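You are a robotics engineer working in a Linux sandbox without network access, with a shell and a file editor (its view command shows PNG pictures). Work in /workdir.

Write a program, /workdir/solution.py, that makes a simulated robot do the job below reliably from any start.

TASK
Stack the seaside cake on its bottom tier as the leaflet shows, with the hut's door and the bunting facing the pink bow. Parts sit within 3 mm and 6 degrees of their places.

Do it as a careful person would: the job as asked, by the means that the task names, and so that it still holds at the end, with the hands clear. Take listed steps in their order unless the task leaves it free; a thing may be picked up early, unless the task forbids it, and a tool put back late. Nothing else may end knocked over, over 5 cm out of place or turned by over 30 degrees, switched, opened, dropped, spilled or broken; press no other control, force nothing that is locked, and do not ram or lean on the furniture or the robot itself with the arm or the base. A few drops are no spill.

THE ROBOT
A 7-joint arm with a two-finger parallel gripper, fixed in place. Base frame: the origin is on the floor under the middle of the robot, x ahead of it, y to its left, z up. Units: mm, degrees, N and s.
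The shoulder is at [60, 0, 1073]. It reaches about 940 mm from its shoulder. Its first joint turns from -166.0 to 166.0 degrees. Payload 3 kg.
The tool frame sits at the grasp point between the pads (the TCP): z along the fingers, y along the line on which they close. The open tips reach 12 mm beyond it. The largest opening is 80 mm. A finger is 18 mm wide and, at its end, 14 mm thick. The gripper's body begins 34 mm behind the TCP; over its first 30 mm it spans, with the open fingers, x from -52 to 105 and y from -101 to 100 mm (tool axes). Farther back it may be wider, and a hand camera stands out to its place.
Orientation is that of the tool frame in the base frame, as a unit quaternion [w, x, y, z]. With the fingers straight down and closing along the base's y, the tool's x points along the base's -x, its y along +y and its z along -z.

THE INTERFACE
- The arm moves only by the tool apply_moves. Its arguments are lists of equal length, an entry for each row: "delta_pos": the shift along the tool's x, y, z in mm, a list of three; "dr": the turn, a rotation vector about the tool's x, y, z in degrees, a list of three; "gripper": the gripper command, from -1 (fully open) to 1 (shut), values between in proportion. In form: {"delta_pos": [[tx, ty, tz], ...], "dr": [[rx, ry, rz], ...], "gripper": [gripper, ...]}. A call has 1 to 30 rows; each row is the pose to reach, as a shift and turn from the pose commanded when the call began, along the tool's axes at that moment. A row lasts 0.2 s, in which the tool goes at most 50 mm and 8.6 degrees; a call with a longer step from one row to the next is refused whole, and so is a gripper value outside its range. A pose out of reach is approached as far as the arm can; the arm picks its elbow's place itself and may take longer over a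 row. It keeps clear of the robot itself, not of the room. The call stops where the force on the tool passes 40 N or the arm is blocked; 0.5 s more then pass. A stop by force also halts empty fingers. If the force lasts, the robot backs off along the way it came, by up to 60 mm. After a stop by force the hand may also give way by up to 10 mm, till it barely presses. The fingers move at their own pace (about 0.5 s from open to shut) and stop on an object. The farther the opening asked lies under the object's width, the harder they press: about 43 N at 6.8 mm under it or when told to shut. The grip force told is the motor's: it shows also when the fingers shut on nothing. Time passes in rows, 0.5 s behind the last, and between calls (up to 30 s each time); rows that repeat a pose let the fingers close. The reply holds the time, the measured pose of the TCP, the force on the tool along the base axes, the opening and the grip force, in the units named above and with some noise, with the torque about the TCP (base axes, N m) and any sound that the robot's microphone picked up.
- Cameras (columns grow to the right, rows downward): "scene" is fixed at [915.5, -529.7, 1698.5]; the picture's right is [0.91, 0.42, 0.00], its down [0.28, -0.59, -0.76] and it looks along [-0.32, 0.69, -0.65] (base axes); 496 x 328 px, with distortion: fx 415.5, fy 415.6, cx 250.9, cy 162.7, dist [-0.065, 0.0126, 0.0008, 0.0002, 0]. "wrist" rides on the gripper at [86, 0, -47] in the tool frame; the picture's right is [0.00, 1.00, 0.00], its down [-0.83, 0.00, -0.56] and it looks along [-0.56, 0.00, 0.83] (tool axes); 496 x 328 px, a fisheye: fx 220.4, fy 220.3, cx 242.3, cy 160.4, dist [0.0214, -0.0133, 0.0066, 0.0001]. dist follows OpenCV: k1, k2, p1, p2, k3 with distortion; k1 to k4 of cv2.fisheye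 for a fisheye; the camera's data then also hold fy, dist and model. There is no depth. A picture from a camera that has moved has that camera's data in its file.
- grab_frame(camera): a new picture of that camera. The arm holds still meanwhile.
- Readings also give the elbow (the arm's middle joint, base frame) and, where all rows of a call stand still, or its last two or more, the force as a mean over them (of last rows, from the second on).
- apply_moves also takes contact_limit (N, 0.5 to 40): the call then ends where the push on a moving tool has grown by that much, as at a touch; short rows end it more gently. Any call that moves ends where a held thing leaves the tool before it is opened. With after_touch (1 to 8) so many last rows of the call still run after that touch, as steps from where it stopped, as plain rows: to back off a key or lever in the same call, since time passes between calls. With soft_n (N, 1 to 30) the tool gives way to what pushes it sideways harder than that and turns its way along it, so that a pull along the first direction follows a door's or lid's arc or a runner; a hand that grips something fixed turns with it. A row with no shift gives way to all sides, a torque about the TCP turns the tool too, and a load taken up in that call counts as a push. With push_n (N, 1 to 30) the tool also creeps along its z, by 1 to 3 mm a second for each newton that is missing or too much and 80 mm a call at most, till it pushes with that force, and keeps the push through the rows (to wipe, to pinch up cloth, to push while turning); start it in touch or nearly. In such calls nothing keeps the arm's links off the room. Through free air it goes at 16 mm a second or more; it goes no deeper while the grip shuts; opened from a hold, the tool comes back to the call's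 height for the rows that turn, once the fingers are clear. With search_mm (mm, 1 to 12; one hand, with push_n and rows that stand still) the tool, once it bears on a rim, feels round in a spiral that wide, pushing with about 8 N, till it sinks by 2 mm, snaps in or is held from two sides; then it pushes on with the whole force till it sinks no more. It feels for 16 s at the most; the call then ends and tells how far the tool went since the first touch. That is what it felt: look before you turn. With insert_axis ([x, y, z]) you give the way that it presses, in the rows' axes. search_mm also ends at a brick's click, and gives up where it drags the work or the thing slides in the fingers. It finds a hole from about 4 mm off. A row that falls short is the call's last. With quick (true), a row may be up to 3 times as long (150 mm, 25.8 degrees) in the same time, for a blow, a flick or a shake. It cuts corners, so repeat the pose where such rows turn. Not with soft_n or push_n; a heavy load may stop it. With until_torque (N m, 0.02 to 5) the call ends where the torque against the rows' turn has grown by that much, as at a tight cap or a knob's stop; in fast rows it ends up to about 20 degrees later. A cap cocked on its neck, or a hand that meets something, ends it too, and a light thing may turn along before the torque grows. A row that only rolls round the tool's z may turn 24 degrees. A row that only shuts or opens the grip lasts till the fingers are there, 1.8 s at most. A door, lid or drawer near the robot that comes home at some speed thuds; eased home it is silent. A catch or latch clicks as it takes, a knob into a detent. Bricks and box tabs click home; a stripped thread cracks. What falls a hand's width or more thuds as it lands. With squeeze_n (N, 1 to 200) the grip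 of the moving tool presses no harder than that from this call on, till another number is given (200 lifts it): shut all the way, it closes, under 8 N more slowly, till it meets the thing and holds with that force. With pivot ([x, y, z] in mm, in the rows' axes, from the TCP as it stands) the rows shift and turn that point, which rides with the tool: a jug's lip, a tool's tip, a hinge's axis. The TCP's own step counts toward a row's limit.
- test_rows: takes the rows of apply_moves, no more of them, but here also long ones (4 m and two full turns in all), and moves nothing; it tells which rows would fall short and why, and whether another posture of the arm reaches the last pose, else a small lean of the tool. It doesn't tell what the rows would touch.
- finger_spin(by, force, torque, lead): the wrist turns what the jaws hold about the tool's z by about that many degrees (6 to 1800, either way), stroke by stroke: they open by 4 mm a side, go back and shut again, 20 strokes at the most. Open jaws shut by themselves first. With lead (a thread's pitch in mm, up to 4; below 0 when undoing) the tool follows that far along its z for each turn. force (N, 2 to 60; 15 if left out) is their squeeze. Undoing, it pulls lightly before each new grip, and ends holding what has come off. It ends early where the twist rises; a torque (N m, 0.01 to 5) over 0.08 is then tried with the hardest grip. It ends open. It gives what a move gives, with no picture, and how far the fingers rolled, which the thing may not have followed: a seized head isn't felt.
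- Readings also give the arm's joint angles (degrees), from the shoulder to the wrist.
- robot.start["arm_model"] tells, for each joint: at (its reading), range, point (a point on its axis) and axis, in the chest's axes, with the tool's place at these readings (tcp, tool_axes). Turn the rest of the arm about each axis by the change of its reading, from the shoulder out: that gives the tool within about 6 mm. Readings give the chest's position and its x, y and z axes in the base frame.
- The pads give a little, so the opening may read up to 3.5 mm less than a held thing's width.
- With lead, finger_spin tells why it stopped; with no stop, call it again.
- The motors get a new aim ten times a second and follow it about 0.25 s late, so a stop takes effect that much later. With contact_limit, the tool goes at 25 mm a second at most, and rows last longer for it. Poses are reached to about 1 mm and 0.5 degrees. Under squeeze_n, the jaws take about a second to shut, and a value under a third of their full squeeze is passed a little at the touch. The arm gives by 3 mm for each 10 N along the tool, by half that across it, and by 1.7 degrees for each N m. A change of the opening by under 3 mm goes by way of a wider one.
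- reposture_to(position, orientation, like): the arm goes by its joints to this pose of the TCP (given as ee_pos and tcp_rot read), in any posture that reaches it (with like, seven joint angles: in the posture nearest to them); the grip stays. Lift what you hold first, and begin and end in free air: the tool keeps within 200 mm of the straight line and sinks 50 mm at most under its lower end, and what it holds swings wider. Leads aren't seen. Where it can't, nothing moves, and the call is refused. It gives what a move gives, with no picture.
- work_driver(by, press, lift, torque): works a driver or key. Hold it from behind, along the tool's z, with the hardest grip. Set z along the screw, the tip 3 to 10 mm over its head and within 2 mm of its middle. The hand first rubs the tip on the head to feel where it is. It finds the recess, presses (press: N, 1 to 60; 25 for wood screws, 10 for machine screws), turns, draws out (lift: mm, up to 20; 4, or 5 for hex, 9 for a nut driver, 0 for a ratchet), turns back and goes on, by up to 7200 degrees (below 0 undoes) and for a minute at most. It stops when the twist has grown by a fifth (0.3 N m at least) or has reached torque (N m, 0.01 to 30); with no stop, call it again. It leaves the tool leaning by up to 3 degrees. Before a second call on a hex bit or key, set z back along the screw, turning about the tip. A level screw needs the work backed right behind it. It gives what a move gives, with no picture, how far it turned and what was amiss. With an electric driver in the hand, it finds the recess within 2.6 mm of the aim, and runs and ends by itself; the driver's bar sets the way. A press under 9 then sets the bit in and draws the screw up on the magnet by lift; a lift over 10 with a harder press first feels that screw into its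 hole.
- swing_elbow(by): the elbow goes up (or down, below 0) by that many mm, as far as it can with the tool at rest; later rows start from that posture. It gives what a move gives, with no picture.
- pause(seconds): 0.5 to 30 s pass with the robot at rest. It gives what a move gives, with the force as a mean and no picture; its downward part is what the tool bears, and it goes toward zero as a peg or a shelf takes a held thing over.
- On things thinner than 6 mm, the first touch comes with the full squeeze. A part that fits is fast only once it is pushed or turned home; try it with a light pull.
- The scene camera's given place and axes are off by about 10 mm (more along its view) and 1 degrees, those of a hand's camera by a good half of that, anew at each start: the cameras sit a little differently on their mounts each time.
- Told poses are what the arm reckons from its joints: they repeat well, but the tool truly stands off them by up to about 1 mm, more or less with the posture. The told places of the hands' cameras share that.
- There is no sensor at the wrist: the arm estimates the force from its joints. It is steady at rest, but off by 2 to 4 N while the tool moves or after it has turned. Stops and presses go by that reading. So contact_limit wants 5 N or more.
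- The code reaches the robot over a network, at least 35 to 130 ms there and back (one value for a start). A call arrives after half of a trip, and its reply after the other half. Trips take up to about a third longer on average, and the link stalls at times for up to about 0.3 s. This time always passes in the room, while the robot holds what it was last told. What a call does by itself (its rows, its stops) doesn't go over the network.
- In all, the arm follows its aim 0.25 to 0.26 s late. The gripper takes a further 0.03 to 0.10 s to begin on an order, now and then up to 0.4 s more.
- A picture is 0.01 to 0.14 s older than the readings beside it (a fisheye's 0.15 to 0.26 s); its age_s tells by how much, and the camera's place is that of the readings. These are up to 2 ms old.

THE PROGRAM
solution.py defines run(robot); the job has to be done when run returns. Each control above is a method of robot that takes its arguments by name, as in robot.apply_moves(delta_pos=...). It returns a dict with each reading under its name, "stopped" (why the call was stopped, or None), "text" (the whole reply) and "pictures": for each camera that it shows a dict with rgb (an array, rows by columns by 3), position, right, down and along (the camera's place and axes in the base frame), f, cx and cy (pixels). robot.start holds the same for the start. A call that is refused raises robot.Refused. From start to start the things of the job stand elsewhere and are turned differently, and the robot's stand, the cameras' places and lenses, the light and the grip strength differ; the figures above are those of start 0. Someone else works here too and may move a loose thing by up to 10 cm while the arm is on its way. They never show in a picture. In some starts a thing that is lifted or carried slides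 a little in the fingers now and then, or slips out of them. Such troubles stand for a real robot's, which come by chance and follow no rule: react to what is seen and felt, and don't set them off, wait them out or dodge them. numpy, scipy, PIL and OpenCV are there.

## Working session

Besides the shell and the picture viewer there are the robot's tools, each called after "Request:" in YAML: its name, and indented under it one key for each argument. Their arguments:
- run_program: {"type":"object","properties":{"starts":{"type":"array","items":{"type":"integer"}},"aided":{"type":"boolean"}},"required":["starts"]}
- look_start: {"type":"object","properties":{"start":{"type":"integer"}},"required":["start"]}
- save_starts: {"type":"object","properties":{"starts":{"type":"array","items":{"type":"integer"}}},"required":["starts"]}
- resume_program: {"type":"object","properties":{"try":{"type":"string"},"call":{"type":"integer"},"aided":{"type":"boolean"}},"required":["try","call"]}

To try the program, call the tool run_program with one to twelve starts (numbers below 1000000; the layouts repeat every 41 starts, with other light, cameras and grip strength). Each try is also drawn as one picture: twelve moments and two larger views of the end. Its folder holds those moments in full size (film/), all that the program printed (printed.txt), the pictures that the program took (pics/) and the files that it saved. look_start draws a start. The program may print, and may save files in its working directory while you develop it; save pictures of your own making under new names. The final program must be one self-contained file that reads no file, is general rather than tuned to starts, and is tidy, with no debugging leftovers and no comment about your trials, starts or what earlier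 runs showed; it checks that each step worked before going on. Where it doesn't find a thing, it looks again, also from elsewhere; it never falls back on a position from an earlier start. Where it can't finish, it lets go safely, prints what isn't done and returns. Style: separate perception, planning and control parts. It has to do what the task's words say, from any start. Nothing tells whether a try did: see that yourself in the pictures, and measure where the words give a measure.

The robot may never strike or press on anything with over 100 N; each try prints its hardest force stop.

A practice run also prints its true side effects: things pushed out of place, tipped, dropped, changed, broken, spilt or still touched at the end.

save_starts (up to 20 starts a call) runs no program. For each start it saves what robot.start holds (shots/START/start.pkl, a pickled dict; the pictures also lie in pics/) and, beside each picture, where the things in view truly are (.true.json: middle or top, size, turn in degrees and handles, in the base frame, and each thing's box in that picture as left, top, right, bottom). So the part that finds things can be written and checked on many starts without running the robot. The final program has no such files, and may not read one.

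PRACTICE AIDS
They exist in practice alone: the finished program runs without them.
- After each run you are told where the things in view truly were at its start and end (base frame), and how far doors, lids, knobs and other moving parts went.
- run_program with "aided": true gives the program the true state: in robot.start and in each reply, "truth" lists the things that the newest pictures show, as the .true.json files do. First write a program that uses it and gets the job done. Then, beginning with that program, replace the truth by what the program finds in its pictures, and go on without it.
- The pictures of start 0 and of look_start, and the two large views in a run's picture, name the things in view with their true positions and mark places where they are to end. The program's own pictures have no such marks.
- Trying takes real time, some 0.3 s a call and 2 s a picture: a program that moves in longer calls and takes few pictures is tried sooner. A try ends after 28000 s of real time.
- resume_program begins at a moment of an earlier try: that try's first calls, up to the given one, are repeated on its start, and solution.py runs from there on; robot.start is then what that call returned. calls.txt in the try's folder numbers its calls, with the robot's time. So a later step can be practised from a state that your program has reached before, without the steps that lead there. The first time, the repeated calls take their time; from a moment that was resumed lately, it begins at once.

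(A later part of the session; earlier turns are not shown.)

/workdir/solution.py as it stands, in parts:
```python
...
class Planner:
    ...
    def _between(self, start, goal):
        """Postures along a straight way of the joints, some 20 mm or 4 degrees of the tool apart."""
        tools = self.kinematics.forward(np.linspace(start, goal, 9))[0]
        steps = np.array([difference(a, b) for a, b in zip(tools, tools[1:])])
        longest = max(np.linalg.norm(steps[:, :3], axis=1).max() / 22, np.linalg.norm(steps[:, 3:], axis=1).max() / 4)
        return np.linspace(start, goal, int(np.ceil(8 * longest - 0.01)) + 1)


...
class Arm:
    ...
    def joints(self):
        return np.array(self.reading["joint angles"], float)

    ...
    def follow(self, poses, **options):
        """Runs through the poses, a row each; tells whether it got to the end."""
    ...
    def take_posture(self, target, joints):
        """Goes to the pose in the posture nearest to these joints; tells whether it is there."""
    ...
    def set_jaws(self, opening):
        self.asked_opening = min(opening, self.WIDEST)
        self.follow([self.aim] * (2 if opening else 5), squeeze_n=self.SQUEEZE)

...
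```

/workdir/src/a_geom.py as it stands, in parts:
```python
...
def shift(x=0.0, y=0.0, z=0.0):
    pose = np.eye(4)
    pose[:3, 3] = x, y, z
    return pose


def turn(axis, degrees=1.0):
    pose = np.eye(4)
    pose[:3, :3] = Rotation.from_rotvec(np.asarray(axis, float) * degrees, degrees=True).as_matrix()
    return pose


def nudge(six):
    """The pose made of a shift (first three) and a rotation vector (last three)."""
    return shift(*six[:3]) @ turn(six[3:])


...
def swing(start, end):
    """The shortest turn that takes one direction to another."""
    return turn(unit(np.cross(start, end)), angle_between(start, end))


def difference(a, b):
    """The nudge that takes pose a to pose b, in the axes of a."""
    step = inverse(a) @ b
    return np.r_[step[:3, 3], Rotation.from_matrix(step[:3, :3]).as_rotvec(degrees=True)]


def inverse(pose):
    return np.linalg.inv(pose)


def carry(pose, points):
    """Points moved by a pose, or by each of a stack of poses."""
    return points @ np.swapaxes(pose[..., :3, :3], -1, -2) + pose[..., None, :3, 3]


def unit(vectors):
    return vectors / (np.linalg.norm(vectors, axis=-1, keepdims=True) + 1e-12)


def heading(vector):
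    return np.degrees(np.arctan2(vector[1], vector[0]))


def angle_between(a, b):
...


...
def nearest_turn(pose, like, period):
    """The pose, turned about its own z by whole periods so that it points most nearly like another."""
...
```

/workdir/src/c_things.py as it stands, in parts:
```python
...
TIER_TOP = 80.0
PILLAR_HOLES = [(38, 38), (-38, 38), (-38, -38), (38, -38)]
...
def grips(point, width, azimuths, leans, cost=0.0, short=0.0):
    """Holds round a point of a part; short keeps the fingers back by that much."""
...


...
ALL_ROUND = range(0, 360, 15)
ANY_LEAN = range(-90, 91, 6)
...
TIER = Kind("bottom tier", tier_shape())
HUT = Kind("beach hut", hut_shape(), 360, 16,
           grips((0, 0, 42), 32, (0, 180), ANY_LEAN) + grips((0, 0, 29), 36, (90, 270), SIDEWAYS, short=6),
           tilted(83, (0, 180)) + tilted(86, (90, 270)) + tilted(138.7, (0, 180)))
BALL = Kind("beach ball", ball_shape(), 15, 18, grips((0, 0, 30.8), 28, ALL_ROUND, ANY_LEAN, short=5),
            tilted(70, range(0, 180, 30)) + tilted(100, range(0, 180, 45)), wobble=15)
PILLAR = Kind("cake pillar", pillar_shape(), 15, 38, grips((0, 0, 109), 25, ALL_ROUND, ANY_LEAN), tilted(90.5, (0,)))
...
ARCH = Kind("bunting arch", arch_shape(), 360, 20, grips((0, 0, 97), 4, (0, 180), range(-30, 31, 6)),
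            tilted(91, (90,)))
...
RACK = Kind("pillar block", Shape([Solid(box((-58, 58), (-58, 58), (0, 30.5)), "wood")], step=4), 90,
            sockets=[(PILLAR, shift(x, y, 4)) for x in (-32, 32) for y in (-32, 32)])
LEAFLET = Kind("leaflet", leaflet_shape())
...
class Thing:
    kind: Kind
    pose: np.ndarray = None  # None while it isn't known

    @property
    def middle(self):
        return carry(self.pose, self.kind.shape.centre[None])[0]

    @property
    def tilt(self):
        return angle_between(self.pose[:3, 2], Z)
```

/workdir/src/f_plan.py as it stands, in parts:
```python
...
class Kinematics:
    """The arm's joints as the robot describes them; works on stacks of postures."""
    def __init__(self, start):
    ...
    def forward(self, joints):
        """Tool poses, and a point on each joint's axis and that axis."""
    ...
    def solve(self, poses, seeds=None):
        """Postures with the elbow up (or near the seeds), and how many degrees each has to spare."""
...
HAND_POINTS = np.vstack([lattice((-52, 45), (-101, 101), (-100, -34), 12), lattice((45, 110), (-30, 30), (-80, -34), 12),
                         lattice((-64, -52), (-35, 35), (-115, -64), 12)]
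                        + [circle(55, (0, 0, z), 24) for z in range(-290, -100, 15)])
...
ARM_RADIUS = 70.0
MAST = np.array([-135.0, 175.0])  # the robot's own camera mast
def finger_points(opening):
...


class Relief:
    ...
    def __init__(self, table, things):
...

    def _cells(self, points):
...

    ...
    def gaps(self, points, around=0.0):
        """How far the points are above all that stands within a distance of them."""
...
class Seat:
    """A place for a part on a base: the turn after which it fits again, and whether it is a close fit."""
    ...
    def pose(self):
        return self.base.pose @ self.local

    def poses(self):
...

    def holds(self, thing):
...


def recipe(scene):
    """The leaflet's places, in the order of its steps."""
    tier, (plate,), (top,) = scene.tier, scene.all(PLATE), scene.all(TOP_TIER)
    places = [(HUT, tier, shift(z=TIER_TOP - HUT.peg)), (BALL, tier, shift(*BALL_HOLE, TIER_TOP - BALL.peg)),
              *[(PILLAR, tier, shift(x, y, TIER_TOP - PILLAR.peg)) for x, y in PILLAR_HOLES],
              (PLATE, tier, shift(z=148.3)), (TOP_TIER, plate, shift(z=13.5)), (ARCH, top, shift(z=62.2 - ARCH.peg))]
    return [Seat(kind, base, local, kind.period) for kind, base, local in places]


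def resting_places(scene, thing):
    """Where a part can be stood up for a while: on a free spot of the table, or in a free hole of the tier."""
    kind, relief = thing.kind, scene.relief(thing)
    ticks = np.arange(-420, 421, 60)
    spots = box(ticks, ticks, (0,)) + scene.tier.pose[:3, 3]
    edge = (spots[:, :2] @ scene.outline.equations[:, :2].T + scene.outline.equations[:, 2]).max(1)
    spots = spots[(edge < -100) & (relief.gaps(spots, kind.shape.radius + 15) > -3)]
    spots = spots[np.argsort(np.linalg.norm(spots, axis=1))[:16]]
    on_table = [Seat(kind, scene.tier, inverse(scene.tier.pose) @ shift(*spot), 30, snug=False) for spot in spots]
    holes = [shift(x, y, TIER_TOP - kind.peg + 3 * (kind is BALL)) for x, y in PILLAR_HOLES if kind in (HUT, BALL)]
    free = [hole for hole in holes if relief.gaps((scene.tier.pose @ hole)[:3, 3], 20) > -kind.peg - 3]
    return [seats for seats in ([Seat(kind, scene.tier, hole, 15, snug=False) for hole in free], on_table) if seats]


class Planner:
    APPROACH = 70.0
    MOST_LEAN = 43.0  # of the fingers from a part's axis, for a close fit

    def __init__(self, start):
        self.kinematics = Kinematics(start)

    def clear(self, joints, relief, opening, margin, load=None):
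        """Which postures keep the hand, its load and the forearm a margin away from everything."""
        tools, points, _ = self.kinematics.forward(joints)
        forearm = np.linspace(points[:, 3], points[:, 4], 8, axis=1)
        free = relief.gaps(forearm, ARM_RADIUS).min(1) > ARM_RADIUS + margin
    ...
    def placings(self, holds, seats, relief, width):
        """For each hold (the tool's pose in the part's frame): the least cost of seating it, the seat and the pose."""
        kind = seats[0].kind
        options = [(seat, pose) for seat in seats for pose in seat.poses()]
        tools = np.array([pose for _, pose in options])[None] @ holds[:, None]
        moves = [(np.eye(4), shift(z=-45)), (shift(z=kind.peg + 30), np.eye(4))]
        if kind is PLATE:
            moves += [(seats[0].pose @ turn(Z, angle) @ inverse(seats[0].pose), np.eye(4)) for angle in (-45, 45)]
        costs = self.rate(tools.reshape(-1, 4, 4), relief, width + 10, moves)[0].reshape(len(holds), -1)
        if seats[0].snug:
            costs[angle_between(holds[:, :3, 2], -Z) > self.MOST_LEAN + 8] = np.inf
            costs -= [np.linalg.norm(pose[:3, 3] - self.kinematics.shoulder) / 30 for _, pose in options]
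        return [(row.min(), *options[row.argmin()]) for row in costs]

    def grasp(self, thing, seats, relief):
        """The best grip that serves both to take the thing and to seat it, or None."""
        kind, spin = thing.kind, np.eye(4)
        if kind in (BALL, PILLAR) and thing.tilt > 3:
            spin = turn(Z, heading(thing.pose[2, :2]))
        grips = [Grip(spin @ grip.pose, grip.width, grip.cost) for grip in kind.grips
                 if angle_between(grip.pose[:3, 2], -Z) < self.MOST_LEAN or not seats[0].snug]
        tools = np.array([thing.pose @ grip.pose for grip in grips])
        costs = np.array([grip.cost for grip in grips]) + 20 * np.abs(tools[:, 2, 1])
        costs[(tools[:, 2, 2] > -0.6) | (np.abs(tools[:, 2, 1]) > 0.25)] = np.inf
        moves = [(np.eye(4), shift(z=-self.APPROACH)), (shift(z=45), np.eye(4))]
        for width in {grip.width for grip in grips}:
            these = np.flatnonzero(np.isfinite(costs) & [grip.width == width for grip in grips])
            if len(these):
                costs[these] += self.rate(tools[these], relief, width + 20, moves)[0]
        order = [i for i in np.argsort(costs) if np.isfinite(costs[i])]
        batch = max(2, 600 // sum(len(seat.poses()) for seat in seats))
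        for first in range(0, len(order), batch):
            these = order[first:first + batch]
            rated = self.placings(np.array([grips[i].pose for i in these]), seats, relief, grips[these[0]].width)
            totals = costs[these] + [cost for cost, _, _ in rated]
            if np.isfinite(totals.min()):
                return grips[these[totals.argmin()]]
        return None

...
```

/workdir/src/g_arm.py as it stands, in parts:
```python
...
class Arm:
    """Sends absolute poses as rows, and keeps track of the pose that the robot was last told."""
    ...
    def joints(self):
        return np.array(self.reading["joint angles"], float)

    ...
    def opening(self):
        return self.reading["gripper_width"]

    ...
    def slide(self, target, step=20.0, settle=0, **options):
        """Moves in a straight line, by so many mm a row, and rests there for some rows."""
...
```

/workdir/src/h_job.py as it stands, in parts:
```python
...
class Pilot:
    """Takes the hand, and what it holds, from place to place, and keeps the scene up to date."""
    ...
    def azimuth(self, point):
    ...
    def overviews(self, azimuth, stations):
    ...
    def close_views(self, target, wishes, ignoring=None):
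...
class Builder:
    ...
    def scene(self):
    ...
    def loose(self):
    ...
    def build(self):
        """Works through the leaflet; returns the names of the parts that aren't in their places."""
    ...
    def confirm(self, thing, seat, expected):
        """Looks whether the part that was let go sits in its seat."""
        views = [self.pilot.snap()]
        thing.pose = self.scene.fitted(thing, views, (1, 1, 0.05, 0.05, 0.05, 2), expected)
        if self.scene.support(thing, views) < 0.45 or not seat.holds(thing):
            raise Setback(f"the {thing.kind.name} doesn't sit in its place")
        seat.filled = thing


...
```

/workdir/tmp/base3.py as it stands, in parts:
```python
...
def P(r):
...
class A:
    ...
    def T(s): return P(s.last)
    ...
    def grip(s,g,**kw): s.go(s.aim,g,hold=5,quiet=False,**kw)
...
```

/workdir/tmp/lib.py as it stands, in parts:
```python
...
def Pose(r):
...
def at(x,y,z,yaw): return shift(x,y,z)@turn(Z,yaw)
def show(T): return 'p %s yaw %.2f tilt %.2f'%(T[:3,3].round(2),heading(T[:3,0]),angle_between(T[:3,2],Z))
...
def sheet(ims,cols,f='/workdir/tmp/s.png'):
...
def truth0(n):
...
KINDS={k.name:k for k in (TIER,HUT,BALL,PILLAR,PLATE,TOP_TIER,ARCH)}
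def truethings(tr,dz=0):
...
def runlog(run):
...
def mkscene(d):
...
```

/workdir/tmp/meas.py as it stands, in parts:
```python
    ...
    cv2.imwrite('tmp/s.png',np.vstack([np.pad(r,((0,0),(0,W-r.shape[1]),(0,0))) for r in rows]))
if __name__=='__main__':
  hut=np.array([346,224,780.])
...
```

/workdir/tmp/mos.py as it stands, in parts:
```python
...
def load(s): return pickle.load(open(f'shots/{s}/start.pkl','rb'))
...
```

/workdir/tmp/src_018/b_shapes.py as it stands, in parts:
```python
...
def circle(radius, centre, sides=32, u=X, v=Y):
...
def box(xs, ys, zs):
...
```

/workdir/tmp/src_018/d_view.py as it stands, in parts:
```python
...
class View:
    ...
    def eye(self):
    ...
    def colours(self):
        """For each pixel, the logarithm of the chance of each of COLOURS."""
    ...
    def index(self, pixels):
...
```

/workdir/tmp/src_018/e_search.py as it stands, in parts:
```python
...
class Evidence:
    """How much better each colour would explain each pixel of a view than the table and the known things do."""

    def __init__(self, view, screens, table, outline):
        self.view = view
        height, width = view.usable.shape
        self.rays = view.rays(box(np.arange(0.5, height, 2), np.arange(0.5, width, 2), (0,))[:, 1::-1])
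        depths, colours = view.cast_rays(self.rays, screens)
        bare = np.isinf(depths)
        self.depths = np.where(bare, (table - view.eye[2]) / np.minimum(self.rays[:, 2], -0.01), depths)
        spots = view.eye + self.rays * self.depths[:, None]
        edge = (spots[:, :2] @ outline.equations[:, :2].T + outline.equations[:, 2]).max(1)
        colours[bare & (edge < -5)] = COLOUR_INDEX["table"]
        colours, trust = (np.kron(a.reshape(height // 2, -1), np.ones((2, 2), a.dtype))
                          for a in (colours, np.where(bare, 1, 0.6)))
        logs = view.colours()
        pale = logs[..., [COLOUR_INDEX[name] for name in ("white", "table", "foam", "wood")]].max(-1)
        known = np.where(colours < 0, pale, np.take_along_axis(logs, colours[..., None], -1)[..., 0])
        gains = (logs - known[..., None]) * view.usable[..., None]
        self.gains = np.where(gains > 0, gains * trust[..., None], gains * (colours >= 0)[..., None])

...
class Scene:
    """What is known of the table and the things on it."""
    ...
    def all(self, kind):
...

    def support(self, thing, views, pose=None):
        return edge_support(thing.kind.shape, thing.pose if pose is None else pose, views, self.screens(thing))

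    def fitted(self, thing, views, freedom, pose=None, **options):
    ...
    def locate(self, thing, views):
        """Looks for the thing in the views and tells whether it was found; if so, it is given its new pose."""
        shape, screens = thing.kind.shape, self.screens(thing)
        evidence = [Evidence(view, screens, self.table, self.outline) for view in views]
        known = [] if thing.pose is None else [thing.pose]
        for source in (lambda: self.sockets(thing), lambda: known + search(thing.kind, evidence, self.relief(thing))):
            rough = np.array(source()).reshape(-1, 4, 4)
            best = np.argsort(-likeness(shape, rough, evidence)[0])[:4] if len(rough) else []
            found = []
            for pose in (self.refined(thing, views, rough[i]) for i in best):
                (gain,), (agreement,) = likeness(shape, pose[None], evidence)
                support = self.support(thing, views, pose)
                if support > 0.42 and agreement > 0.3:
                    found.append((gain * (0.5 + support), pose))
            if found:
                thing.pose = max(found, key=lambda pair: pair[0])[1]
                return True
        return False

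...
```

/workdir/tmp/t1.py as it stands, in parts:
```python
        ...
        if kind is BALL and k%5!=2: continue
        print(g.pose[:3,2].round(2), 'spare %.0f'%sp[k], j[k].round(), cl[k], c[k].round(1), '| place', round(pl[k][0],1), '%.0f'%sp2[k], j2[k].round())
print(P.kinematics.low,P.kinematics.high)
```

```bash
cd /workdir; python3 - <<'EOF'
def sub(f,a,b):
    s=open(f).read(); assert s.count(a)==1,(f,a,s.count(a)); open(f,'w').write(s.replace(a,b))
sub('src/f_plan.py','''            costs[angle_between(holds[:, :3, 2], -Z) > self.MOST_LEAN + 8] = np.inf
''','')
sub('src/f_plan.py','    MOST_LEAN = 43.0  # of the fingers from a part\'s axis, for a close fit\n','')
sub('src/f_plan.py','''for grip in kind.grips
                 if angle_between(grip.pose[:3, 2], -Z) < self.MOST_LEAN or not seats[0].snug]''','for grip in kind.grips]')
sub('src/f_plan.py','''    kind: Kind
    base: Thing
    local''','''    kind: Kind
    tier: Thing
    base: Thing
    local''')
sub('src/f_plan.py','''        return self.base.pose @ self.local''','''        return nearest_turn(self.base.pose, self.tier.pose, self.base.kind.period) @ self.local''')
sub('src/f_plan.py','Seat(kind, base, local, kind.period)','Seat(kind, tier, base, local, kind.period)')
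s=open('src/f_plan.py').read()
a=s.index('def resting_places'); b=s.index('class Planner')
s=s[:a]+'''def resting_places(scene, thing):
    """Groups of seats where a part can be stood up for a while: free holes of the tier, free spots of the table."""
    kind, tier, relief = thing.kind, scene.tier, scene.relief(thing)
    holes = [shift(x, y, TIER_TOP - kind.peg + 3 * (kind is BALL)) for x, y in PILLAR_HOLES if kind in (HUT, BALL)]
    holes = [hole for hole in holes if relief.gaps((tier.pose @ hole)[:3, 3], 20) > -kind.peg - 3]
    ticks = np.arange(-420, 421, 60)
    spots = box(ticks, ticks, (0,)) + tier.pose[:3, 3]
    spots = spots[(scene.beyond_table(spots) < -100) & (relief.gaps(spots, kind.shape.radius + 15) > -3)]
    spots = [inverse(tier.pose) @ shift(*spot) for spot in sorted(spots, key=np.linalg.norm)[:16]]
    return [[Seat(kind, tier, tier, local, 30, snug=False) for local in group] for group in (holes, spots) if group]


'''+s[b:]
open('src/f_plan.py','w').write(s)
sub('src/e_search.py','''    def support(self, thing''','''    def beyond_table(self, points):
        return (points[:, :2] @ self.outline.equations[:, :2].T + self.outline.equations[:, 2]).max(1)

    def support(self, thing''')
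sub('src/e_search.py','''    def __init__(self, view, screens, table, outline):''','''    def __init__(self, view, scene, screens):''')
sub('src/e_search.py','''(table - view.eye[2])''','''(scene.table - view.eye[2])''')
sub('src/e_search.py','''        spots = view.eye + self.rays * self.depths[:, None]
        edge = (spots[:, :2] @ outline.equations[:, :2].T + outline.equations[:, 2]).max(1)
        colours[bare & (edge < -5)] =''','''        colours[bare & (scene.beyond_table(view.eye + self.rays * self.depths[:, None]) < -5)] =''')
sub('src/e_search.py','Evidence(view, screens, self.table, self.outline)','Evidence(view, self, screens)')
sub('src/c_things.py','''grips((0, 0, 42), 32, (0, 180), ANY_LEAN) + grips(''','''grips((0, 0, 42), 32, (0, 180), ANY_LEAN) + grips((0, 0, 50.8), 44, (90, 270), ANY_LEAN, cost=4)
           + grips(''')
sub('src/c_things.py','''grips((0, 0, 30.8), 28, ALL_ROUND, ANY_LEAN, short=5),''','''grips((0, 0, 30.8), 28, ALL_ROUND, ANY_LEAN, short=5)
            + grips((0, 0, 30.8), 28, ALL_ROUND, ANY_LEAN, cost=4, short=7.5),''')
sub('src/h_job.py','''        thing.pose = self.scene.fitted(thing, views, (1, 1, 0.05, 0.05, 0.05, 2), expected)''','''        thing.pose = self.scene.fitted(thing, views, (1, 1, 0.05, 0.05, 0.05, 2), expected, frame=seat.pose)
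        if thing.kind is ARCH:
            thing.pose = self.scene.fitted(thing, views, (0.3, 0.3, 0.05, 3, 0.3, 1), expected, frame=seat.pose)''')
EOF
grep -n "leaflet" -A12 shots/20/pics/000_scene.true.json | head -5; python3 - <<'EOF'
exec(open('/workdir/tmp/lib.py').read())
for n in (7,25,30,39,20):
    print(n,[t for t in truth0(n) if t['tilt']>5 or t['name']=='leaflet'])
for r in ('018_start0','019_start7','019_start20','019_start25','019_start31'):
    d=runlog(r)[10]; sc=mkscene(d); F=sc.all(RACK)[0].pose; F=nearest_turn(F,sc.all(LEAFLET)[0].pose,90); I=inverse(F)
    print(r,show(F),'leaf',show(I@sc.all(LEAFLET)[0].pose)); o=carry(I,np.c_[d['scene']['outline'],np.full(len(d['scene']['outline']),740)]); print(o.min(0).round(),o.max(0).round())
EOF
```

```text
1:{"time_s": 0.0, "things": [{"name": "bottom tier", "centre": [236.0, 600.0, 780.0], "size": [218.0, 218.0, 80.0], "yaw": -46.0, "tilt": 0, "foot_top_z": [740.0, 820.0], "box": [228, 158, 292, 220]}, {"name": "cake pillar", "centre": [-27.0, 513.0, 801.0], "size": [26.0, 26.0, 115.0], "yaw": 0.0, "tilt": 0, "foot_top_z": [744.0, 859.0], "box": [200, 126, 209, 146]}, {"name": "cake pillar", "centre": [37.0, 513.0, 801.0], "size": [26.0, 26.0, 115.0], "yaw": 0.0, "tilt": 0, "foot_top_z": [744.0, 859.0], "box": [207, 138, 216, 158]}, {"name": "cake pillar", "centre": [-27.0, 577.0, 801.0], "size": [26.0, 26.0, 115.0], "yaw": 0.0, "tilt": 0, "foot_top_z": [744.0, 859.0], "box": [216, 120, 225, 140]}, {"name": "cake pillar", "centre": [37.0, 577.0, 801.0], "size": [26.0, 26.0, 115.0], "yaw": 0.0, "tilt": 0, "foot_top_z": [744.0, 859.0], "box": [224, 131, 233, 152]}, {"name": "separator plate", "centre": [-127.0, 721.0, 763.0], "size": [141.0, 141.0, 47.0], "yaw": -27.0, "tilt": 0, "foot_top_z": [740.0, 787.0],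 "box": [226, 100, 261, 126]}, {"name": "top tier", "centre": [493.0, 739.0, 796.0], "size": [98.0, 98.0, 112.0], "yaw": -21.0, "tilt": 0, "foot_top_z": [740.0, 852.0], "box": [320, 212, 356, 250]}, {"name": "beach hut", "centre": [618.0, 601.0, 775.0], "size": [45.0, 36.0, 70.0], "yaw": -79.0, "tilt": 0, "foot_top_z": [740.0, 810.0], "box": [316, 276, 336, 298]}, {"name": "beach ball", "centre": [441.0, 526.0, 768.0], "size": [28.0, 26.0, 45.0], "yaw": -1.0, "tilt": 3, "foot_top_z": [745.0, 791.0], "box": [267, 242, 276, 251]}, {"name": "bunting arch", "centre": [485.0, 596.0, 799.0], "size": [76.0, 8.0, 109.0], "yaw": 0.0, "tilt": 2, "foot_top_z": [744.0, 853.0], "box": [292, 228, 309, 260]}, {"name": "leaflet", "centre": [-91.0, 947.0, 873.0], "size": [420.0, 193.0, 265.0], "yaw": 1.0, "tilt": 0, "foot_top_z": [740.0, 1005.0], "box": [252, 19, 349, 143]}]}
7 [{'name': 'beach ball', 'centre': [810.0, -193.0, 750.0], 'size': [28.0, 26.0, 45.0], 'yaw': -123.0, 'tilt': 70, 'foot_top_z': [730.0, 770.0], 'box': [102, 210, 111, 219]}]
25 [{'name': 'beach hut', 'centre': [439.0, 477.0, 760.0], 'size': [45.0, 36.0, 70.0], 'yaw': 106.0, 'tilt': 83, 'foot_top_z': [734.0, 787.0], 'box': [233, 258, 257, 275]}]
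30 [{'name': 'beach hut', 'centre': [571.0, 554.0, 757.0], 'size': [45.0, 36.0, 70.0], 'yaw': -47.0, 'tilt': 86, 'foot_top_z': [737.0, 777.0], 'box': [253, 262, 269, 277]}, {'name': 'beach ball', 'centre': [590.0, 474.0, 750.0], 'size': [28.0, 26.0, 45.0], 'yaw': 89.0, 'tilt': 70, 'foot_top_z': [726.0, 774.0], 'box': [232, 265, 242, 275]}]
39 [{'name': 'beach hut', 'centre': [590.0, 293.0, 757.0], 'size': [45.0, 36.0, 70.0], 'yaw': 14.0, 'tilt': 86, 'foot_top_z': [737.0, 777.0], 'box': [158, 193, 180, 211]}]
20 [{'name': 'leaflet', 'centre': [-91.0, 947.0, 873.0], 'size': [420.0, 193.0, 265.0], 'yaw': 1.0, 'tilt': 0, 'foot_top_z': [740.0, 1005.0], 'box': [329, -85, 490, 273]}]
018_start0 p [282.95 487.97 740.16] yaw -45.02 tilt 0.02 leaf p [ 11.9  430.99  -0.02] yaw 12.87 tilt 0.05
[-426. -128.   -0.] [868. 583.   0.]
019_start7 p [353.37 275.44 740.58] yaw -44.92 tilt 0.01 leaf p [-41.15 429.22   0.07] yaw 2.88 tilt 0.03
[-421. -139.   -1.] [874. 583.  -0.]
019_start20 p [  5.04 545.6  740.81] yaw 0.12 tilt 0.02 leaf p [-96.59 405.69   0.01] yaw 0.83 tilt 0.05
[-414. -141.   -1.] [878. 581.  -1.]
019_start25 p [  4.67 594.53 741.1 ] yaw 0.17 tilt 0.02 leaf p [-19.2  421.6    0.05] yaw -11.89 tilt 0.03
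[-424. -141.   -1.] [868. 583.  -1.]
019_start31 p [425.23 417.6  740.83] yaw -44.83 tilt 0.03 leaf p [-74.97 415.23   0.05] yaw 9.00 tilt 0.08
[-423. -143.   -1.] [873. 580.  -0.]
```

```bash
cd /workdir; cat > tmp/mock.py <<'EOF'
exec(open('/workdir/tmp/lib.py').read())
class Refused(Exception): pass
class Mock:
    Refused=Refused
    def __init__(s,n):
        s.start=pickle.load(open(f'/workdir/shots/{n}/start.pkl','rb')); s.K=Kinematics(s.start); s.T=Pose(s.start); s.j=np.array(s.start['joint angles'],float); s.w=80; s.width=0; s.calls=0; s.notes=[]
    def reply(s,stopped=None):
        x,y,z,w=Rotation.from_matrix(s.T[:3,:3]).as_quat(); s.calls+=1
        return {'ee_pos':s.T[:3,3].tolist(),'tcp_rot':[w,x,y,z],'joint angles':s.j.tolist(),'gripper_width':s.w,'stopped':stopped}
    def apply_moves(s,delta_pos,dr,gripper,**o):
        T0=s.T; rows=np.c_[delta_pos,dr]; prev=np.eye(4)
        for r in rows:
            d=difference(prev,nudge(r)); prev=nudge(r)
            if np.linalg.norm(d[:3])>50 or np.linalg.norm(d[3:])>8.6: s.notes.append('LONG ROW %s'%d.round(1))
        for r in rows[::4].tolist()+[rows[-1]]:
            s.T=T0@nudge(r); j,sp=s.K.solve(s.T[None],s.j[None]); 
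            if sp[0]<-9: s.notes.append('spare %.0f'%sp[0])
            else: s.j=j[0]
        s.w=max((1-gripper[-1])*40,s.width if gripper[-1]>0.999 else 0); return s.reply()
    def reposture_to(s,position,orientation,like):
        s.j=np.array(like); return s.reply()
def scene_of(n):
    tr=truth0(n); th=truethings(tr); tier=[t for t in th if t.kind is TIER][0]; R=[t for t in th if t.kind is RACK][0].pose
    R=max((R@turn(Z,a) for a in (0,90,180,270)),key=lambda R:R[:3,0]@unit(tier.pose[:3,3]-R[:3,3]))
    sc=Scene(tier.pose,ConvexHull(carry(R,box((-420,870),(-140,580),(0,)))[:,:2])); sc.things+=[t for t in th if t is not tier]
    sc.things.append(Thing(LEAFLET,R@at(-40,415,0,0)))
    for t in tr:
        if t['tilt']>5:
            k=KINDS[t['name']]; up={70:k.lying[0],83:k.lying[1],86:k.lying[2]}[t['tilt']]
            sc.things.append(Thing(k)); lay(sc,sc.things[-1],up,t['centre'][:2],t['yaw'])
    return sc
def lay(sc,th,up,xy,yaw):
    p=turn(Z,yaw)@swing(up,Z); c=carry(p,th.kind.shape.centre[None])[0]
    th.pose=shift(xy[0]-c[0],xy[1]-c[1],sc.table-carry(p,th.kind.shape.corners)[:,2].min())@p
Pilot.snap=lambda s: type('V',(),{'tool':s.arm.pose})
Scene.locate=lambda s,t,v: True
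Scene.gone_from=lambda s,t,v: False
Scene.fitted=lambda s,t,v,f,pose=None,**k: t.pose if pose is None else pose
Scene.support=lambda *a,**k: 1
Builder.feel_for_pegs=lambda s,g: g
def _press(s,depth,force):
    b=s.builder; z=b.seat_z+(s.aim[2,3]-b.pilot.held.pose[2,3]); s.slide(shift(z=z-s.aim[2,3])@s.aim,5); return True
Arm.press=_press
_pl=Planner.placings
def simulate(n,change=None,verbose=False):
    r=Mock(n); b=Builder(r); b.arm.builder=b; sc=scene_of(n); log=[]
    if change: log.append(change(sc))
    def survey():
        p=b.pilot; p.overviews(p.azimuth(sc.tier.middle),p.SWEEPS[0]); p.scene=sc
        v=p.close_views(sc.tier.pose[:3,3]+TIER_TOP*Z,p.GAUGING)
        if len(v)<5: log.append('gauge%d'%len(v))
    b.pilot.survey=survey; b.SETBACKS=1; b.ROUNDS=14
    pick=b.pick; sight=b.sight; cv=b.pilot.close_views
    def cv_(t,w,*a):
        v=cv(t,w,*a)
        if len(v)<len(w): log.append('views%d/%d'%(len(v),len(w)))
        return v
    b.pilot.close_views=cv_
    def pick_(th,g):
        r.width=g.width; lean=angle_between(g.pose[:3,2],-Z)
        if g.cost>2.5 or verbose: log.append('%s w%d %.0f/%.0f'%(th.kind.name.split()[-1],g.width,angle_between((th.pose@g.pose)[:3,2],-Z),lean))
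        pick(th,g)
    def sight_(seat):
        b.seat_z=seat.pose[2,3]
        if not seat.snug and log[-1:]!=['park']: log.append('park')
    b.pick=pick_; b.sight=sight_
    def pr(s): 
        if 'SETBACK '+s not in log: log.append('SETBACK '+s)
    globals()['print']=pr
    try: un=b.build()
    finally: del globals()['print']
    return un,log+sorted(set(r.notes))[:3],b
if __name__=='__main__' and len(sys.argv)>1:
    for n in eval(sys.argv[1]):
        t0=time.time(); un,log,b=simulate(n); print(n,'FAIL '+un[0] if un else 'ok',log,'%.0fs'%(time.time()-t0),flush=True)
EOF
export OMP_NUM_THREADS=1 OPENBLAS_NUM_THREADS=1; (timeout 570 python3 tmp/mock.py "range(0,20)" > tmp/m0.txt 2>&1 &  timeout 570 python3 tmp/mock.py "range(20,40)" > tmp/m1.txt 2>&1; wait); cat tmp/m0.txt tmp/m1.txt
```

```text
0 ok [] 18s
1 ok ['tier w21 30/30'] 18s
2 ok [] 19s
3 FAIL beach ball ['SETBACK Setback: there is no way to take hold of the beach ball.'] 5s
4 ok [] 19s
5 ok [] 19s
6 ok [] 22s
7 ok ['ball w28 4/66'] 21s
8 ok ['hut w44 12/12'] 23s
9 ok ['tier w21 30/30'] 24s
10 ok [] 22s
11 FAIL top tier ['SETBACK Setback: there is no way to take hold of the top tier.'] 18s
12 ok ['hut w44 6/6'] 21s
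13 ok [] 25s
Traceback (most recent call last):
  File "/workdir/tmp/mock.py", line 75, in <module>
    t0=time.time(); un,log,b=simulate(n); print(n,'FAIL '+un[0] if un else 'ok',log,'%.0fs'%(time.time()-t0),flush=True)
                             ~~~~~~~~^^^
  File "/workdir/tmp/mock.py", line 46, in simulate
    r=Mock(n); b=Builder(r); b.arm.builder=b; sc=scene_of(n); log=[]
                                                 ~~~~~~~~^^^
  File "/workdir/tmp/mock.py", line 29, in scene_of
    k=KINDS[t['name']]; up={70:k.lying[0],83:k.lying[1],86:k.lying[2]}[t['tilt']]
                           ~~~~~~~~~~~~~~~~~~~~~~~~~~~~~~~~~~~~~~~~~~~^^^^^^^^^^^
KeyError: 93
20 ok ['hut w44 12/12'] 19s
21 ok ['hut w44 24/24', 'ball w28 22/48', 'park'] 22s
22 ok [] 19s
23 FAIL top tier ['SETBACK Setback: there is no way to take hold of the top tier.'] 15s
24 ok [] 17s
25 ok ['hut w32 17/66', 'park'] 24s
26 FAIL separator plate ['SETBACK Setback: there is no way to take hold of the separator plate.'] 16s
27 ok ['ball w28 30/30'] 23s
28 FAIL beach hut ['SETBACK Setback: there is no way to take hold of the beach hut.'] 5s
29 ok [] 24s
30 ok ['hut w36 8/78', 'park', 'ball w28 40/30', 'spare -90'] 25s
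31 ok ['hut w44 42/42', 'park', 'tier w21 36/36'] 24s
32 ok [] 20s
33 ok [] 24s
34 ok [] 22s
35 ok [] 23s
36 ok ['ball w28 6/6', 'tier w21 36/36'] 23s
37 FAIL beach ball ['SETBACK Setback: there is no way to take hold of the beach ball.'] 4s
38 ok [] 19s
39 FAIL beach hut ['SETBACK Setback: there is no way to take hold of the beach hut.'] 4s
```

```bash
cd /workdir; sed -i "s/86:k.lying\[2\]}\[t\['tilt'\]\]/86:k.lying[2]}.get(t['tilt'],tilted(t['tilt'],(0,))[0])/" tmp/mock.py; cat > tmp/why.py <<'EOF'
import sys; A=sys.argv[1:]; sys.argv=sys.argv[:1]
exec(open('/workdir/tmp/mock.py').read())
from collections import Counter
def reasons(P,poses,rel,opening,moves):
    j,sp=P.kinematics.solve(poses); out=[]
    for k in range(len(poses)):
        why=None
        for m,(b,a) in enumerate([(np.eye(4),np.eye(4))]+moves):
            jj,s=P.kinematics.solve((b@poses[k]@a)[None],j[k:k+1])
            if sp[k]<=0 or s[0]<=0: why='reach%d'%m; break
            tools,pts,_=P.kinematics.forward(jj); fa=np.linspace(pts[:,3],pts[:,4],8,axis=1)
            w=[]
            if rel.gaps(fa,ARM_RADIUS).min()<ARM_RADIUS+4: w.append('forearm')
            if np.linalg.norm(fa[...,:2]-MAST,axis=-1).min()<90 or np.linalg.norm(carry(tools,HAND_POINTS[::12])[...,:2]-MAST,axis=-1).min()<119: w.append('mast')
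            if rel.gaps(carry(tools,finger_points(opening)),4).min()<2: w.append('finger')
            g=rel.gaps(carry(tools,HAND_POINTS),4)[0]
            if g.min()<4: w.append('hand%s%.0f'%(HAND_POINTS[g.argmin()].round().astype(int).tolist(),g.min()) if V else 'hand')
            if w: why='+'.join(w)+'@%d'%m; break
        out.append(why or 'ok')
    return out
def plan_pic(sc,size=480):
    r=sc.relief(); c=r._cells(sc.tier.pose[:3,3]); h=r.heights[c[0]-240:c[0]+240,c[1]-240:c[1]+240]
    im=cv2.applyColorMap(np.clip((h-sc.table)*1.6,0,255).astype(np.uint8),cv2.COLORMAP_TURBO)
    o=(r._cells(np.array([60,0,0.]))-c+240)[::-1]
    for rad in (700,800,850): cv2.circle(im,tuple(int(x) for x in o),rad//2,(255,255,255),1)
    return cv2.resize(im[::-1,::-1].copy(),(size,size))
V=False
def why(n,b,name):
    sc=b.scene; kind=KINDS[name]; P=b.planner; th=[t for t in b.loose() if t.kind is kind][0]; rel=sc.relief(th)
    spin=turn(Z,heading(th.pose[2,:2])) if kind in (BALL,PILLAR) and th.tilt>3 else np.eye(4)
    gs=[g for g in kind.grips if (th.pose@spin@g.pose)[2,2]<-0.6 and abs((th.pose@spin@g.pose)[2,1])<0.25]
    tools=np.array([th.pose@spin@g.pose for g in gs]); rs=[]
    for w in {g.width for g in gs}:
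        i=[k for k,g in enumerate(gs) if g.width==w]; rs+=list(zip(i,reasons(P,tools[i],rel,w+20,[(np.eye(4),shift(z=-70)),(shift(z=45),np.eye(4))])))
    print(n,name,show(th.pose),'reach %.0f'%np.linalg.norm((th.middle-P.kinematics.shoulder)[:2]),Counter(r for _,r in rs).most_common(12 if V else 8))
    return plan_pic(sc)
if A:
    V=len(A)>1; ims=[]
    for n in eval(A[0]):
        un,log,b=simulate(n); ims.append(why(n,b,un[0]) if un else plan_pic(scene_of(n))); cv2.putText(ims[-1],str(n),(5,25),0,0.8,(255,255,255),2)
    sheet(ims,4)
EOF
export OMP_NUM_THREADS=1 OPENBLAS_NUM_THREADS=1; (timeout 570 python3 tmp/mock.py "range(14,20)" > tmp/m0.txt 2>&1 & python3 tmp/why.py "(3,11,23,26,28,37,39,31)" v; wait); cat tmp/m0.txt
```

```text
3 beach ball p [397. 606. 740.] yaw 27.00 tilt 0.00 reach 693 [('reach0', 287), ('finger+hand[2, -53, -34]-44@0', 4), ('finger+hand[2, -53, -34]-41@0', 4), ('finger+hand[-52, 101, -34]-55@0', 3), ('finger+hand[-52, 101, -34]-48@0', 3), ('finger+hand[-52, 101, -34]-41@0', 3), ('finger+hand[-52, 101, -34]-35@0', 3), ('finger+hand[110, -30, -34]-34@0', 3), ('finger+hand[-9, -53, -34]-41@0', 3), ('finger+hand[-52, 101, -34]-46@0', 3), ('finger+hand[2, 53, -34]-41@0', 3), ('hand[110, -30, -34]-44@0', 3)]
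11 top tier p [910. 222. 740.] yaw 100.00 tilt 0.00 reach 878 [('reach0', 281), ('forearm@0', 7)]
23 top tier p [448. 799. 740.] yaw 110.00 tilt 0.00 reach 888 [('reach0', 285), ('forearm@0', 3)]
26 separator plate p [677. 572. 740.] yaw 90.00 tilt 0.00 reach 841 [('reach0', 220), ('forearm@0', 13), ('forearm+hand[-52, 101, -56]-28@0', 1), ('forearm+hand[-52, 101, -67]-15@0', 1), ('forearm+hand[-52, 101, -67]-3@0', 1), ('forearm+hand[-52, 101, -78]-15@0', 1), ('forearm+hand[-52, 101, -78]-2@0', 1), ('forearm+hand[110, -30, -80]-4@0', 1), ('forearm+hand[110, -30, -68]-16@0', 1)]
28 beach hut p [628. 658. 740.] yaw 26.00 tilt 0.00 reach 869 [('reach0', 62), ('forearm+hand[110, -6, -57]-90@0', 1), ('hand[110, -6, -57]-102@0', 1), ('hand[110, -6, -68]-107@0', 1), ('hand[-64, 12, -105]-48@0', 1), ('hand[-64, 12, -105]-31@0', 1), ('forearm+hand[-52, -89, -34]-23@0', 1)]
37 beach ball p [805. 107. 740.] yaw -112.00 tilt 0.00 reach 753 [('reach0', 376), ('finger+hand[23, -53, -34]-37@0', 4), ('finger+hand[13, -53, -34]-41@0', 4), ('finger+hand[-20, 53, -34]-38@0', 4), ('finger+hand[2, -53, -34]-43@0', 3), ('finger+hand[-20, 53, -34]-41@0', 3), ('finger+hand[2, 53, -34]-43@0', 3), ('finger+hand[-9, 53, -34]-42@0', 3), ('finger+hand[-20, 53, -34]-39@0', 3), ('finger+hand[-9, -53, -34]-50@0', 2), ('finger+hand[-9, -53, -34]-48@0', 2), ('finger+hand[-20, -53, -34]-45@0', 2)]
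39 beach hut p [581.49 327.12 754.84] yaw 14.00 tilt 86.00 reach 606 [('reach0', 2), ('hand[78, -18, -34]-55@0', 1), ('hand[78, -18, -34]-63@0', 1), ('hand[78, -18, -34]-71@0', 1), ('hand[78, -18, -34]-79@0', 1), ('hand[67, -18, -34]-85@0', 1), ('hand[88, -30, -34]-94@0', 1), ('hand[99, -30, -34]-109@0', 1), ('hand[99, -30, -34]-120@0', 1), ('hand[110, -30, -34]-137@0', 1), ('hand[110, -30, -34]-148@0', 1), ('hand[-52, 18, -56]-98@0', 1)]
14 FAIL beach ball ['SETBACK Setback: there is no way to take hold of the beach ball.'] 6s
15 ok [] 24s
16 ok [] 24s
17 ok [] 24s
18 FAIL beach ball ['hut w44 12/12', 'SETBACK Setback: there is no way to take hold of the beach ball.'] 7s
19 ok [] 23s
```

View /workdir/tmp/s.png

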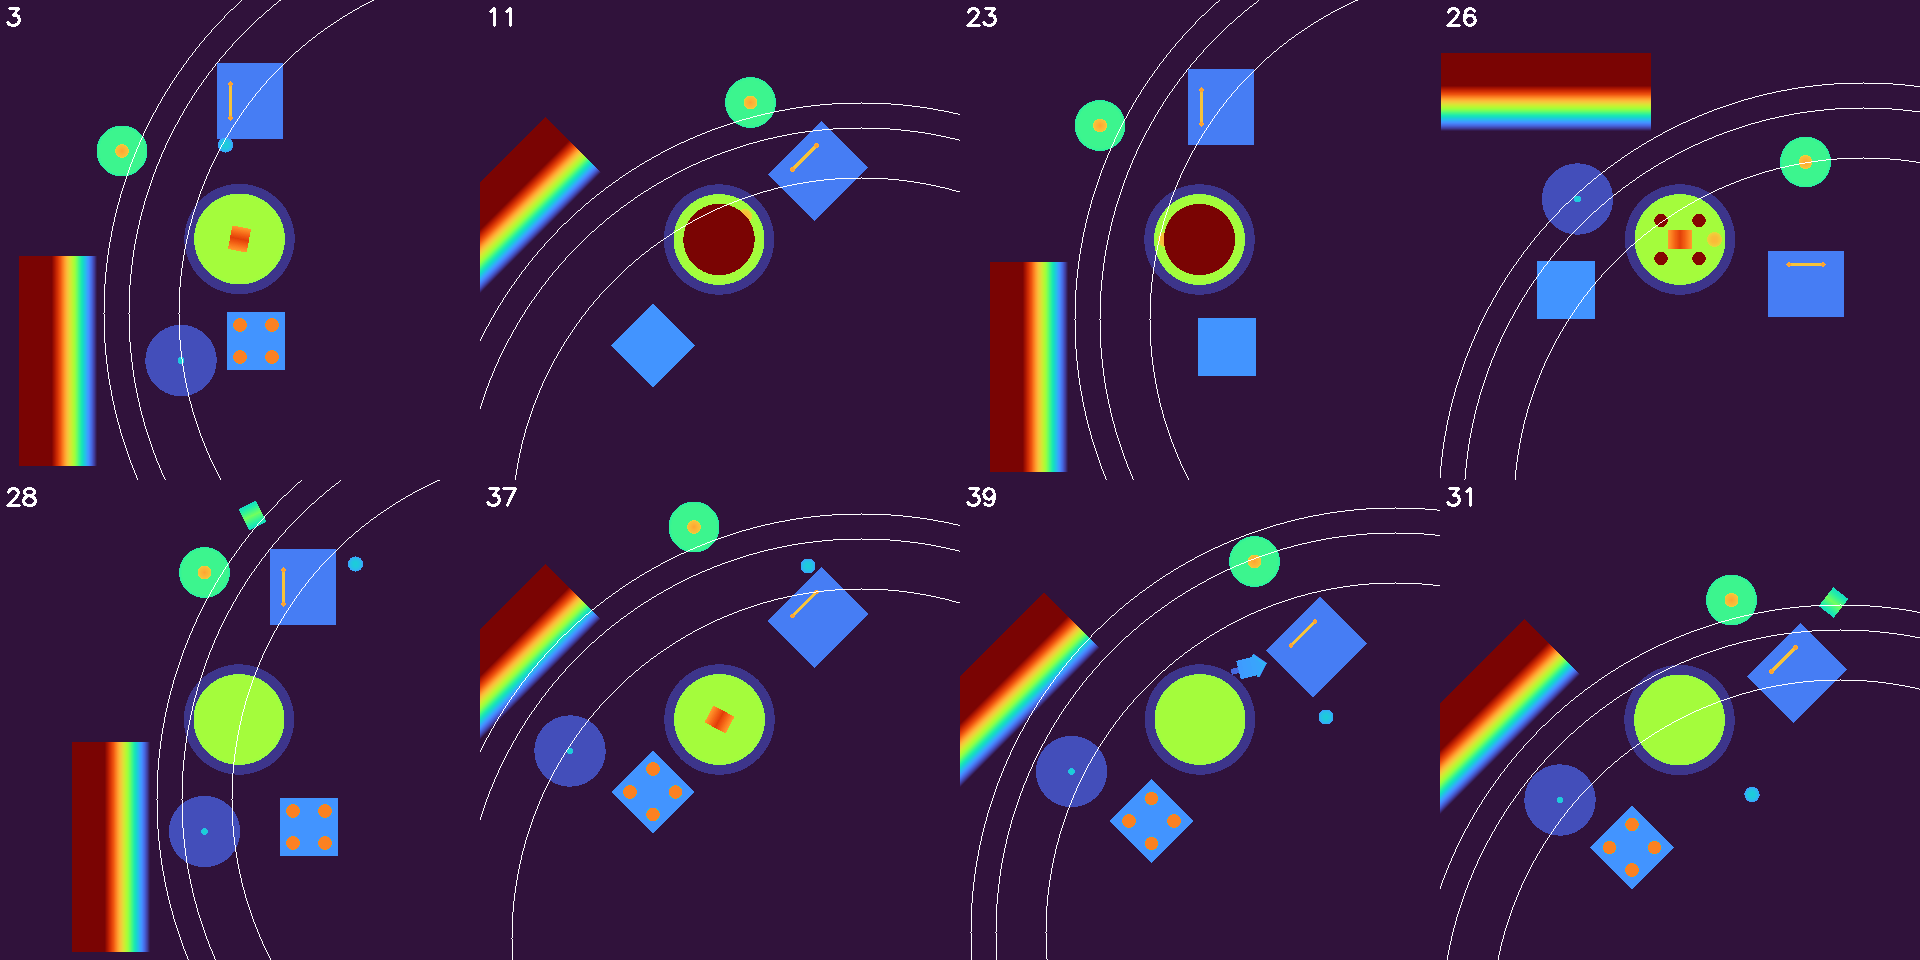

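```bash
cd /workdir; ls runs/019_start25/film runs/019_start25/pics | head -40; python3 -c "
import cv2,glob
for f in sorted(glob.glob('/workdir/runs/019_start25/film/*')): print(f,cv2.imread(f).shape if f.endswith('png') else open(f).read()[:600])
import pickle; s=pickle.load(open('/workdir/shots/0/start.pkl','rb')); print(s['arm_model'])"
```

```text
runs/019_start25/film:
00_0s.png
01_42s.png
02_66s.png
03_95s.png
04_119s.png
05_150s.png
06_200s.png
07_250s.png
08_308s.png
09_385s.png
10_478s.png
11_577s.png

runs/019_start25/pics:
000_scene.json
000_scene.png
000_wrist.json
000_wrist.png
005_wrist.json
005_wrist.png
009_wrist.json
009_wrist.png
014_wrist.json
014_wrist.png
018_wrist.json
018_wrist.png
023_wrist.json
023_wrist.png
028_wrist.json
028_wrist.png
032_wrist.json
032_wrist.png
037_wrist.json
037_wrist.png
042_wrist.json
042_wrist.png
048_wrist.json
048_wrist.png
054_wrist.json
/workdir/runs/019_start25/film/00_0s.png (400, 640, 3)
/workdir/runs/019_start25/film/01_42s.png (400, 640, 3)
/workdir/runs/019_start25/film/02_66s.png (400, 640, 3)
/workdir/runs/019_start25/film/03_95s.png (400, 640, 3)
/workdir/runs/019_start25/film/04_119s.png (400, 640, 3)
/workdir/runs/019_start25/film/05_150s.png (400, 640, 3)
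/workdir/runs/019_start25/film/06_200s.png (400, 640, 3)
/workdir/runs/019_start25/film/07_250s.png (400, 640, 3)
/workdir/runs/019_start25/film/08_308s.png (400, 640, 3)
/workdir/runs/019_start25/film/09_385s.png (400, 640, 3)
/workdir/runs/019_start25/film/10_478s.png (400, 640, 3)
/workdir/runs/019_start25/film/11_577s.png (400, 640, 3)
{'at': [1.68, -41.03, -3.84, 152.16, -2.71, 68.86, -0.28], 'range': [[-164.0, 164.0], [-99.0, 99.0], [-164.0, 164.0], [6.0, 174.0], [-164.0, 164.0], [-33.0, 179.0], [-209.0, 119.0]], 'point': [[60.0, 0.0, 0.0], [60.0, 0.0, 0.0], [-147.3, -6.1, 238.4], [-85.1, -9.8, 292.4], [302.7, -15.3, 230.6], [302.7, -15.3, 230.6], [390.7, -15.7, 123.5]], 'axis': [[0.0, 0.0, 1.0], [-0.0293, 0.9996, 0.0], [-0.6561, -0.0193, 0.7544], [0.0212, 0.9988, 0.044], [0.9325, -0.0039, -0.3612], [0.0041, 1.0, -0.0002], [-0.0006, -0.0002, -1.0]], 'slides': [False, False, False, False, False, False, False], 'tcp': [390.6, -15.7, 23.5], 'tool_axes': [[-1.0, -0.0008, 0.0006], [-0.0008, 1.0, -0.0002], [-0.0006, -0.0002, -1.0]]}
```

View /workdir/runs/019_start25/film.png

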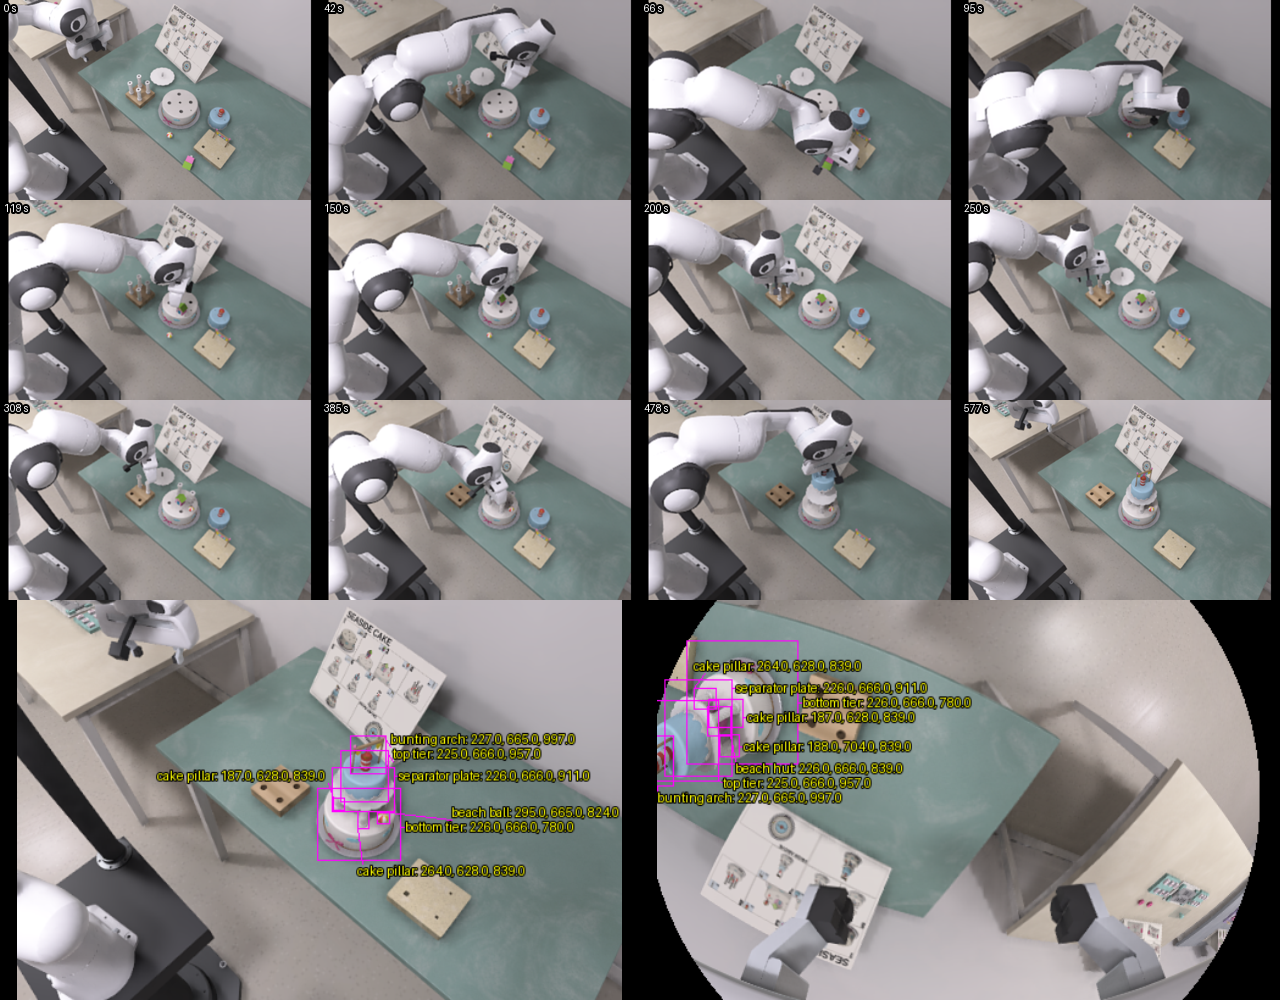

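```bash
cd /workdir; cat > tmp/exp_hand.py <<'EOF'

import pickle
def run(robot):
    arm=Arm(robot); K=Kinematics(robot.start); c=robot.start['pictures']['scene']; eye=np.array(c['position']); out=[]
    al=np.array(c['along']); tgt=eye+al*560+np.array(c['down'])*40
    d=unit(tgt-eye); print(tgt)
    def shot(tag):
        r=robot.grab_frame(camera='scene'); out.append((tag,r['pictures']['scene'],arm.pose,arm.joints,arm.opening))
    # tool axes facing the camera: x, -x, y, -y, z
    for tag,ax in (('x',X),('-x',-X),('y',Y),('-y',-Y),('z',Z),('xz',unit(X+Z)),('-xz',unit(-X+Z)),('-xy',unit(-X+Y))):
        base=swing(ax,-d); Ts=np.array([shift(*tgt)@turn(d,a)@base@shift(z=50) for a in range(0,360,15)])
        best=None
        for T in Ts:
            j,sp=K.solve(T[None])
            if sp[0]>5 and (best is None or sp[0]>best[0]): best=(sp[0],T,j[0])
        if best is None: print('none',tag); continue
        ok=arm.take_posture(best[1],best[2]); print(tag,ok,best[2].round())
        if not ok:
            (s,),_=K.solve(arm.aim[None],arm.joints[None]); P=Planner(robot.start); w=P._between(s,best[2]); arm.follow(list(K.forward(w)[0][1:])); ok=arm.take_posture(best[1],best[2]); print(' again',ok)
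        arm.set_jaws(48); arm.set_jaws(48); shot(tag)
    pickle.dump(out,open('hand.pkl','wb'))
EOF
cat src/[a-z]_*.py tmp/exp_hand.py > solution.py
```

```text
(no output)
```

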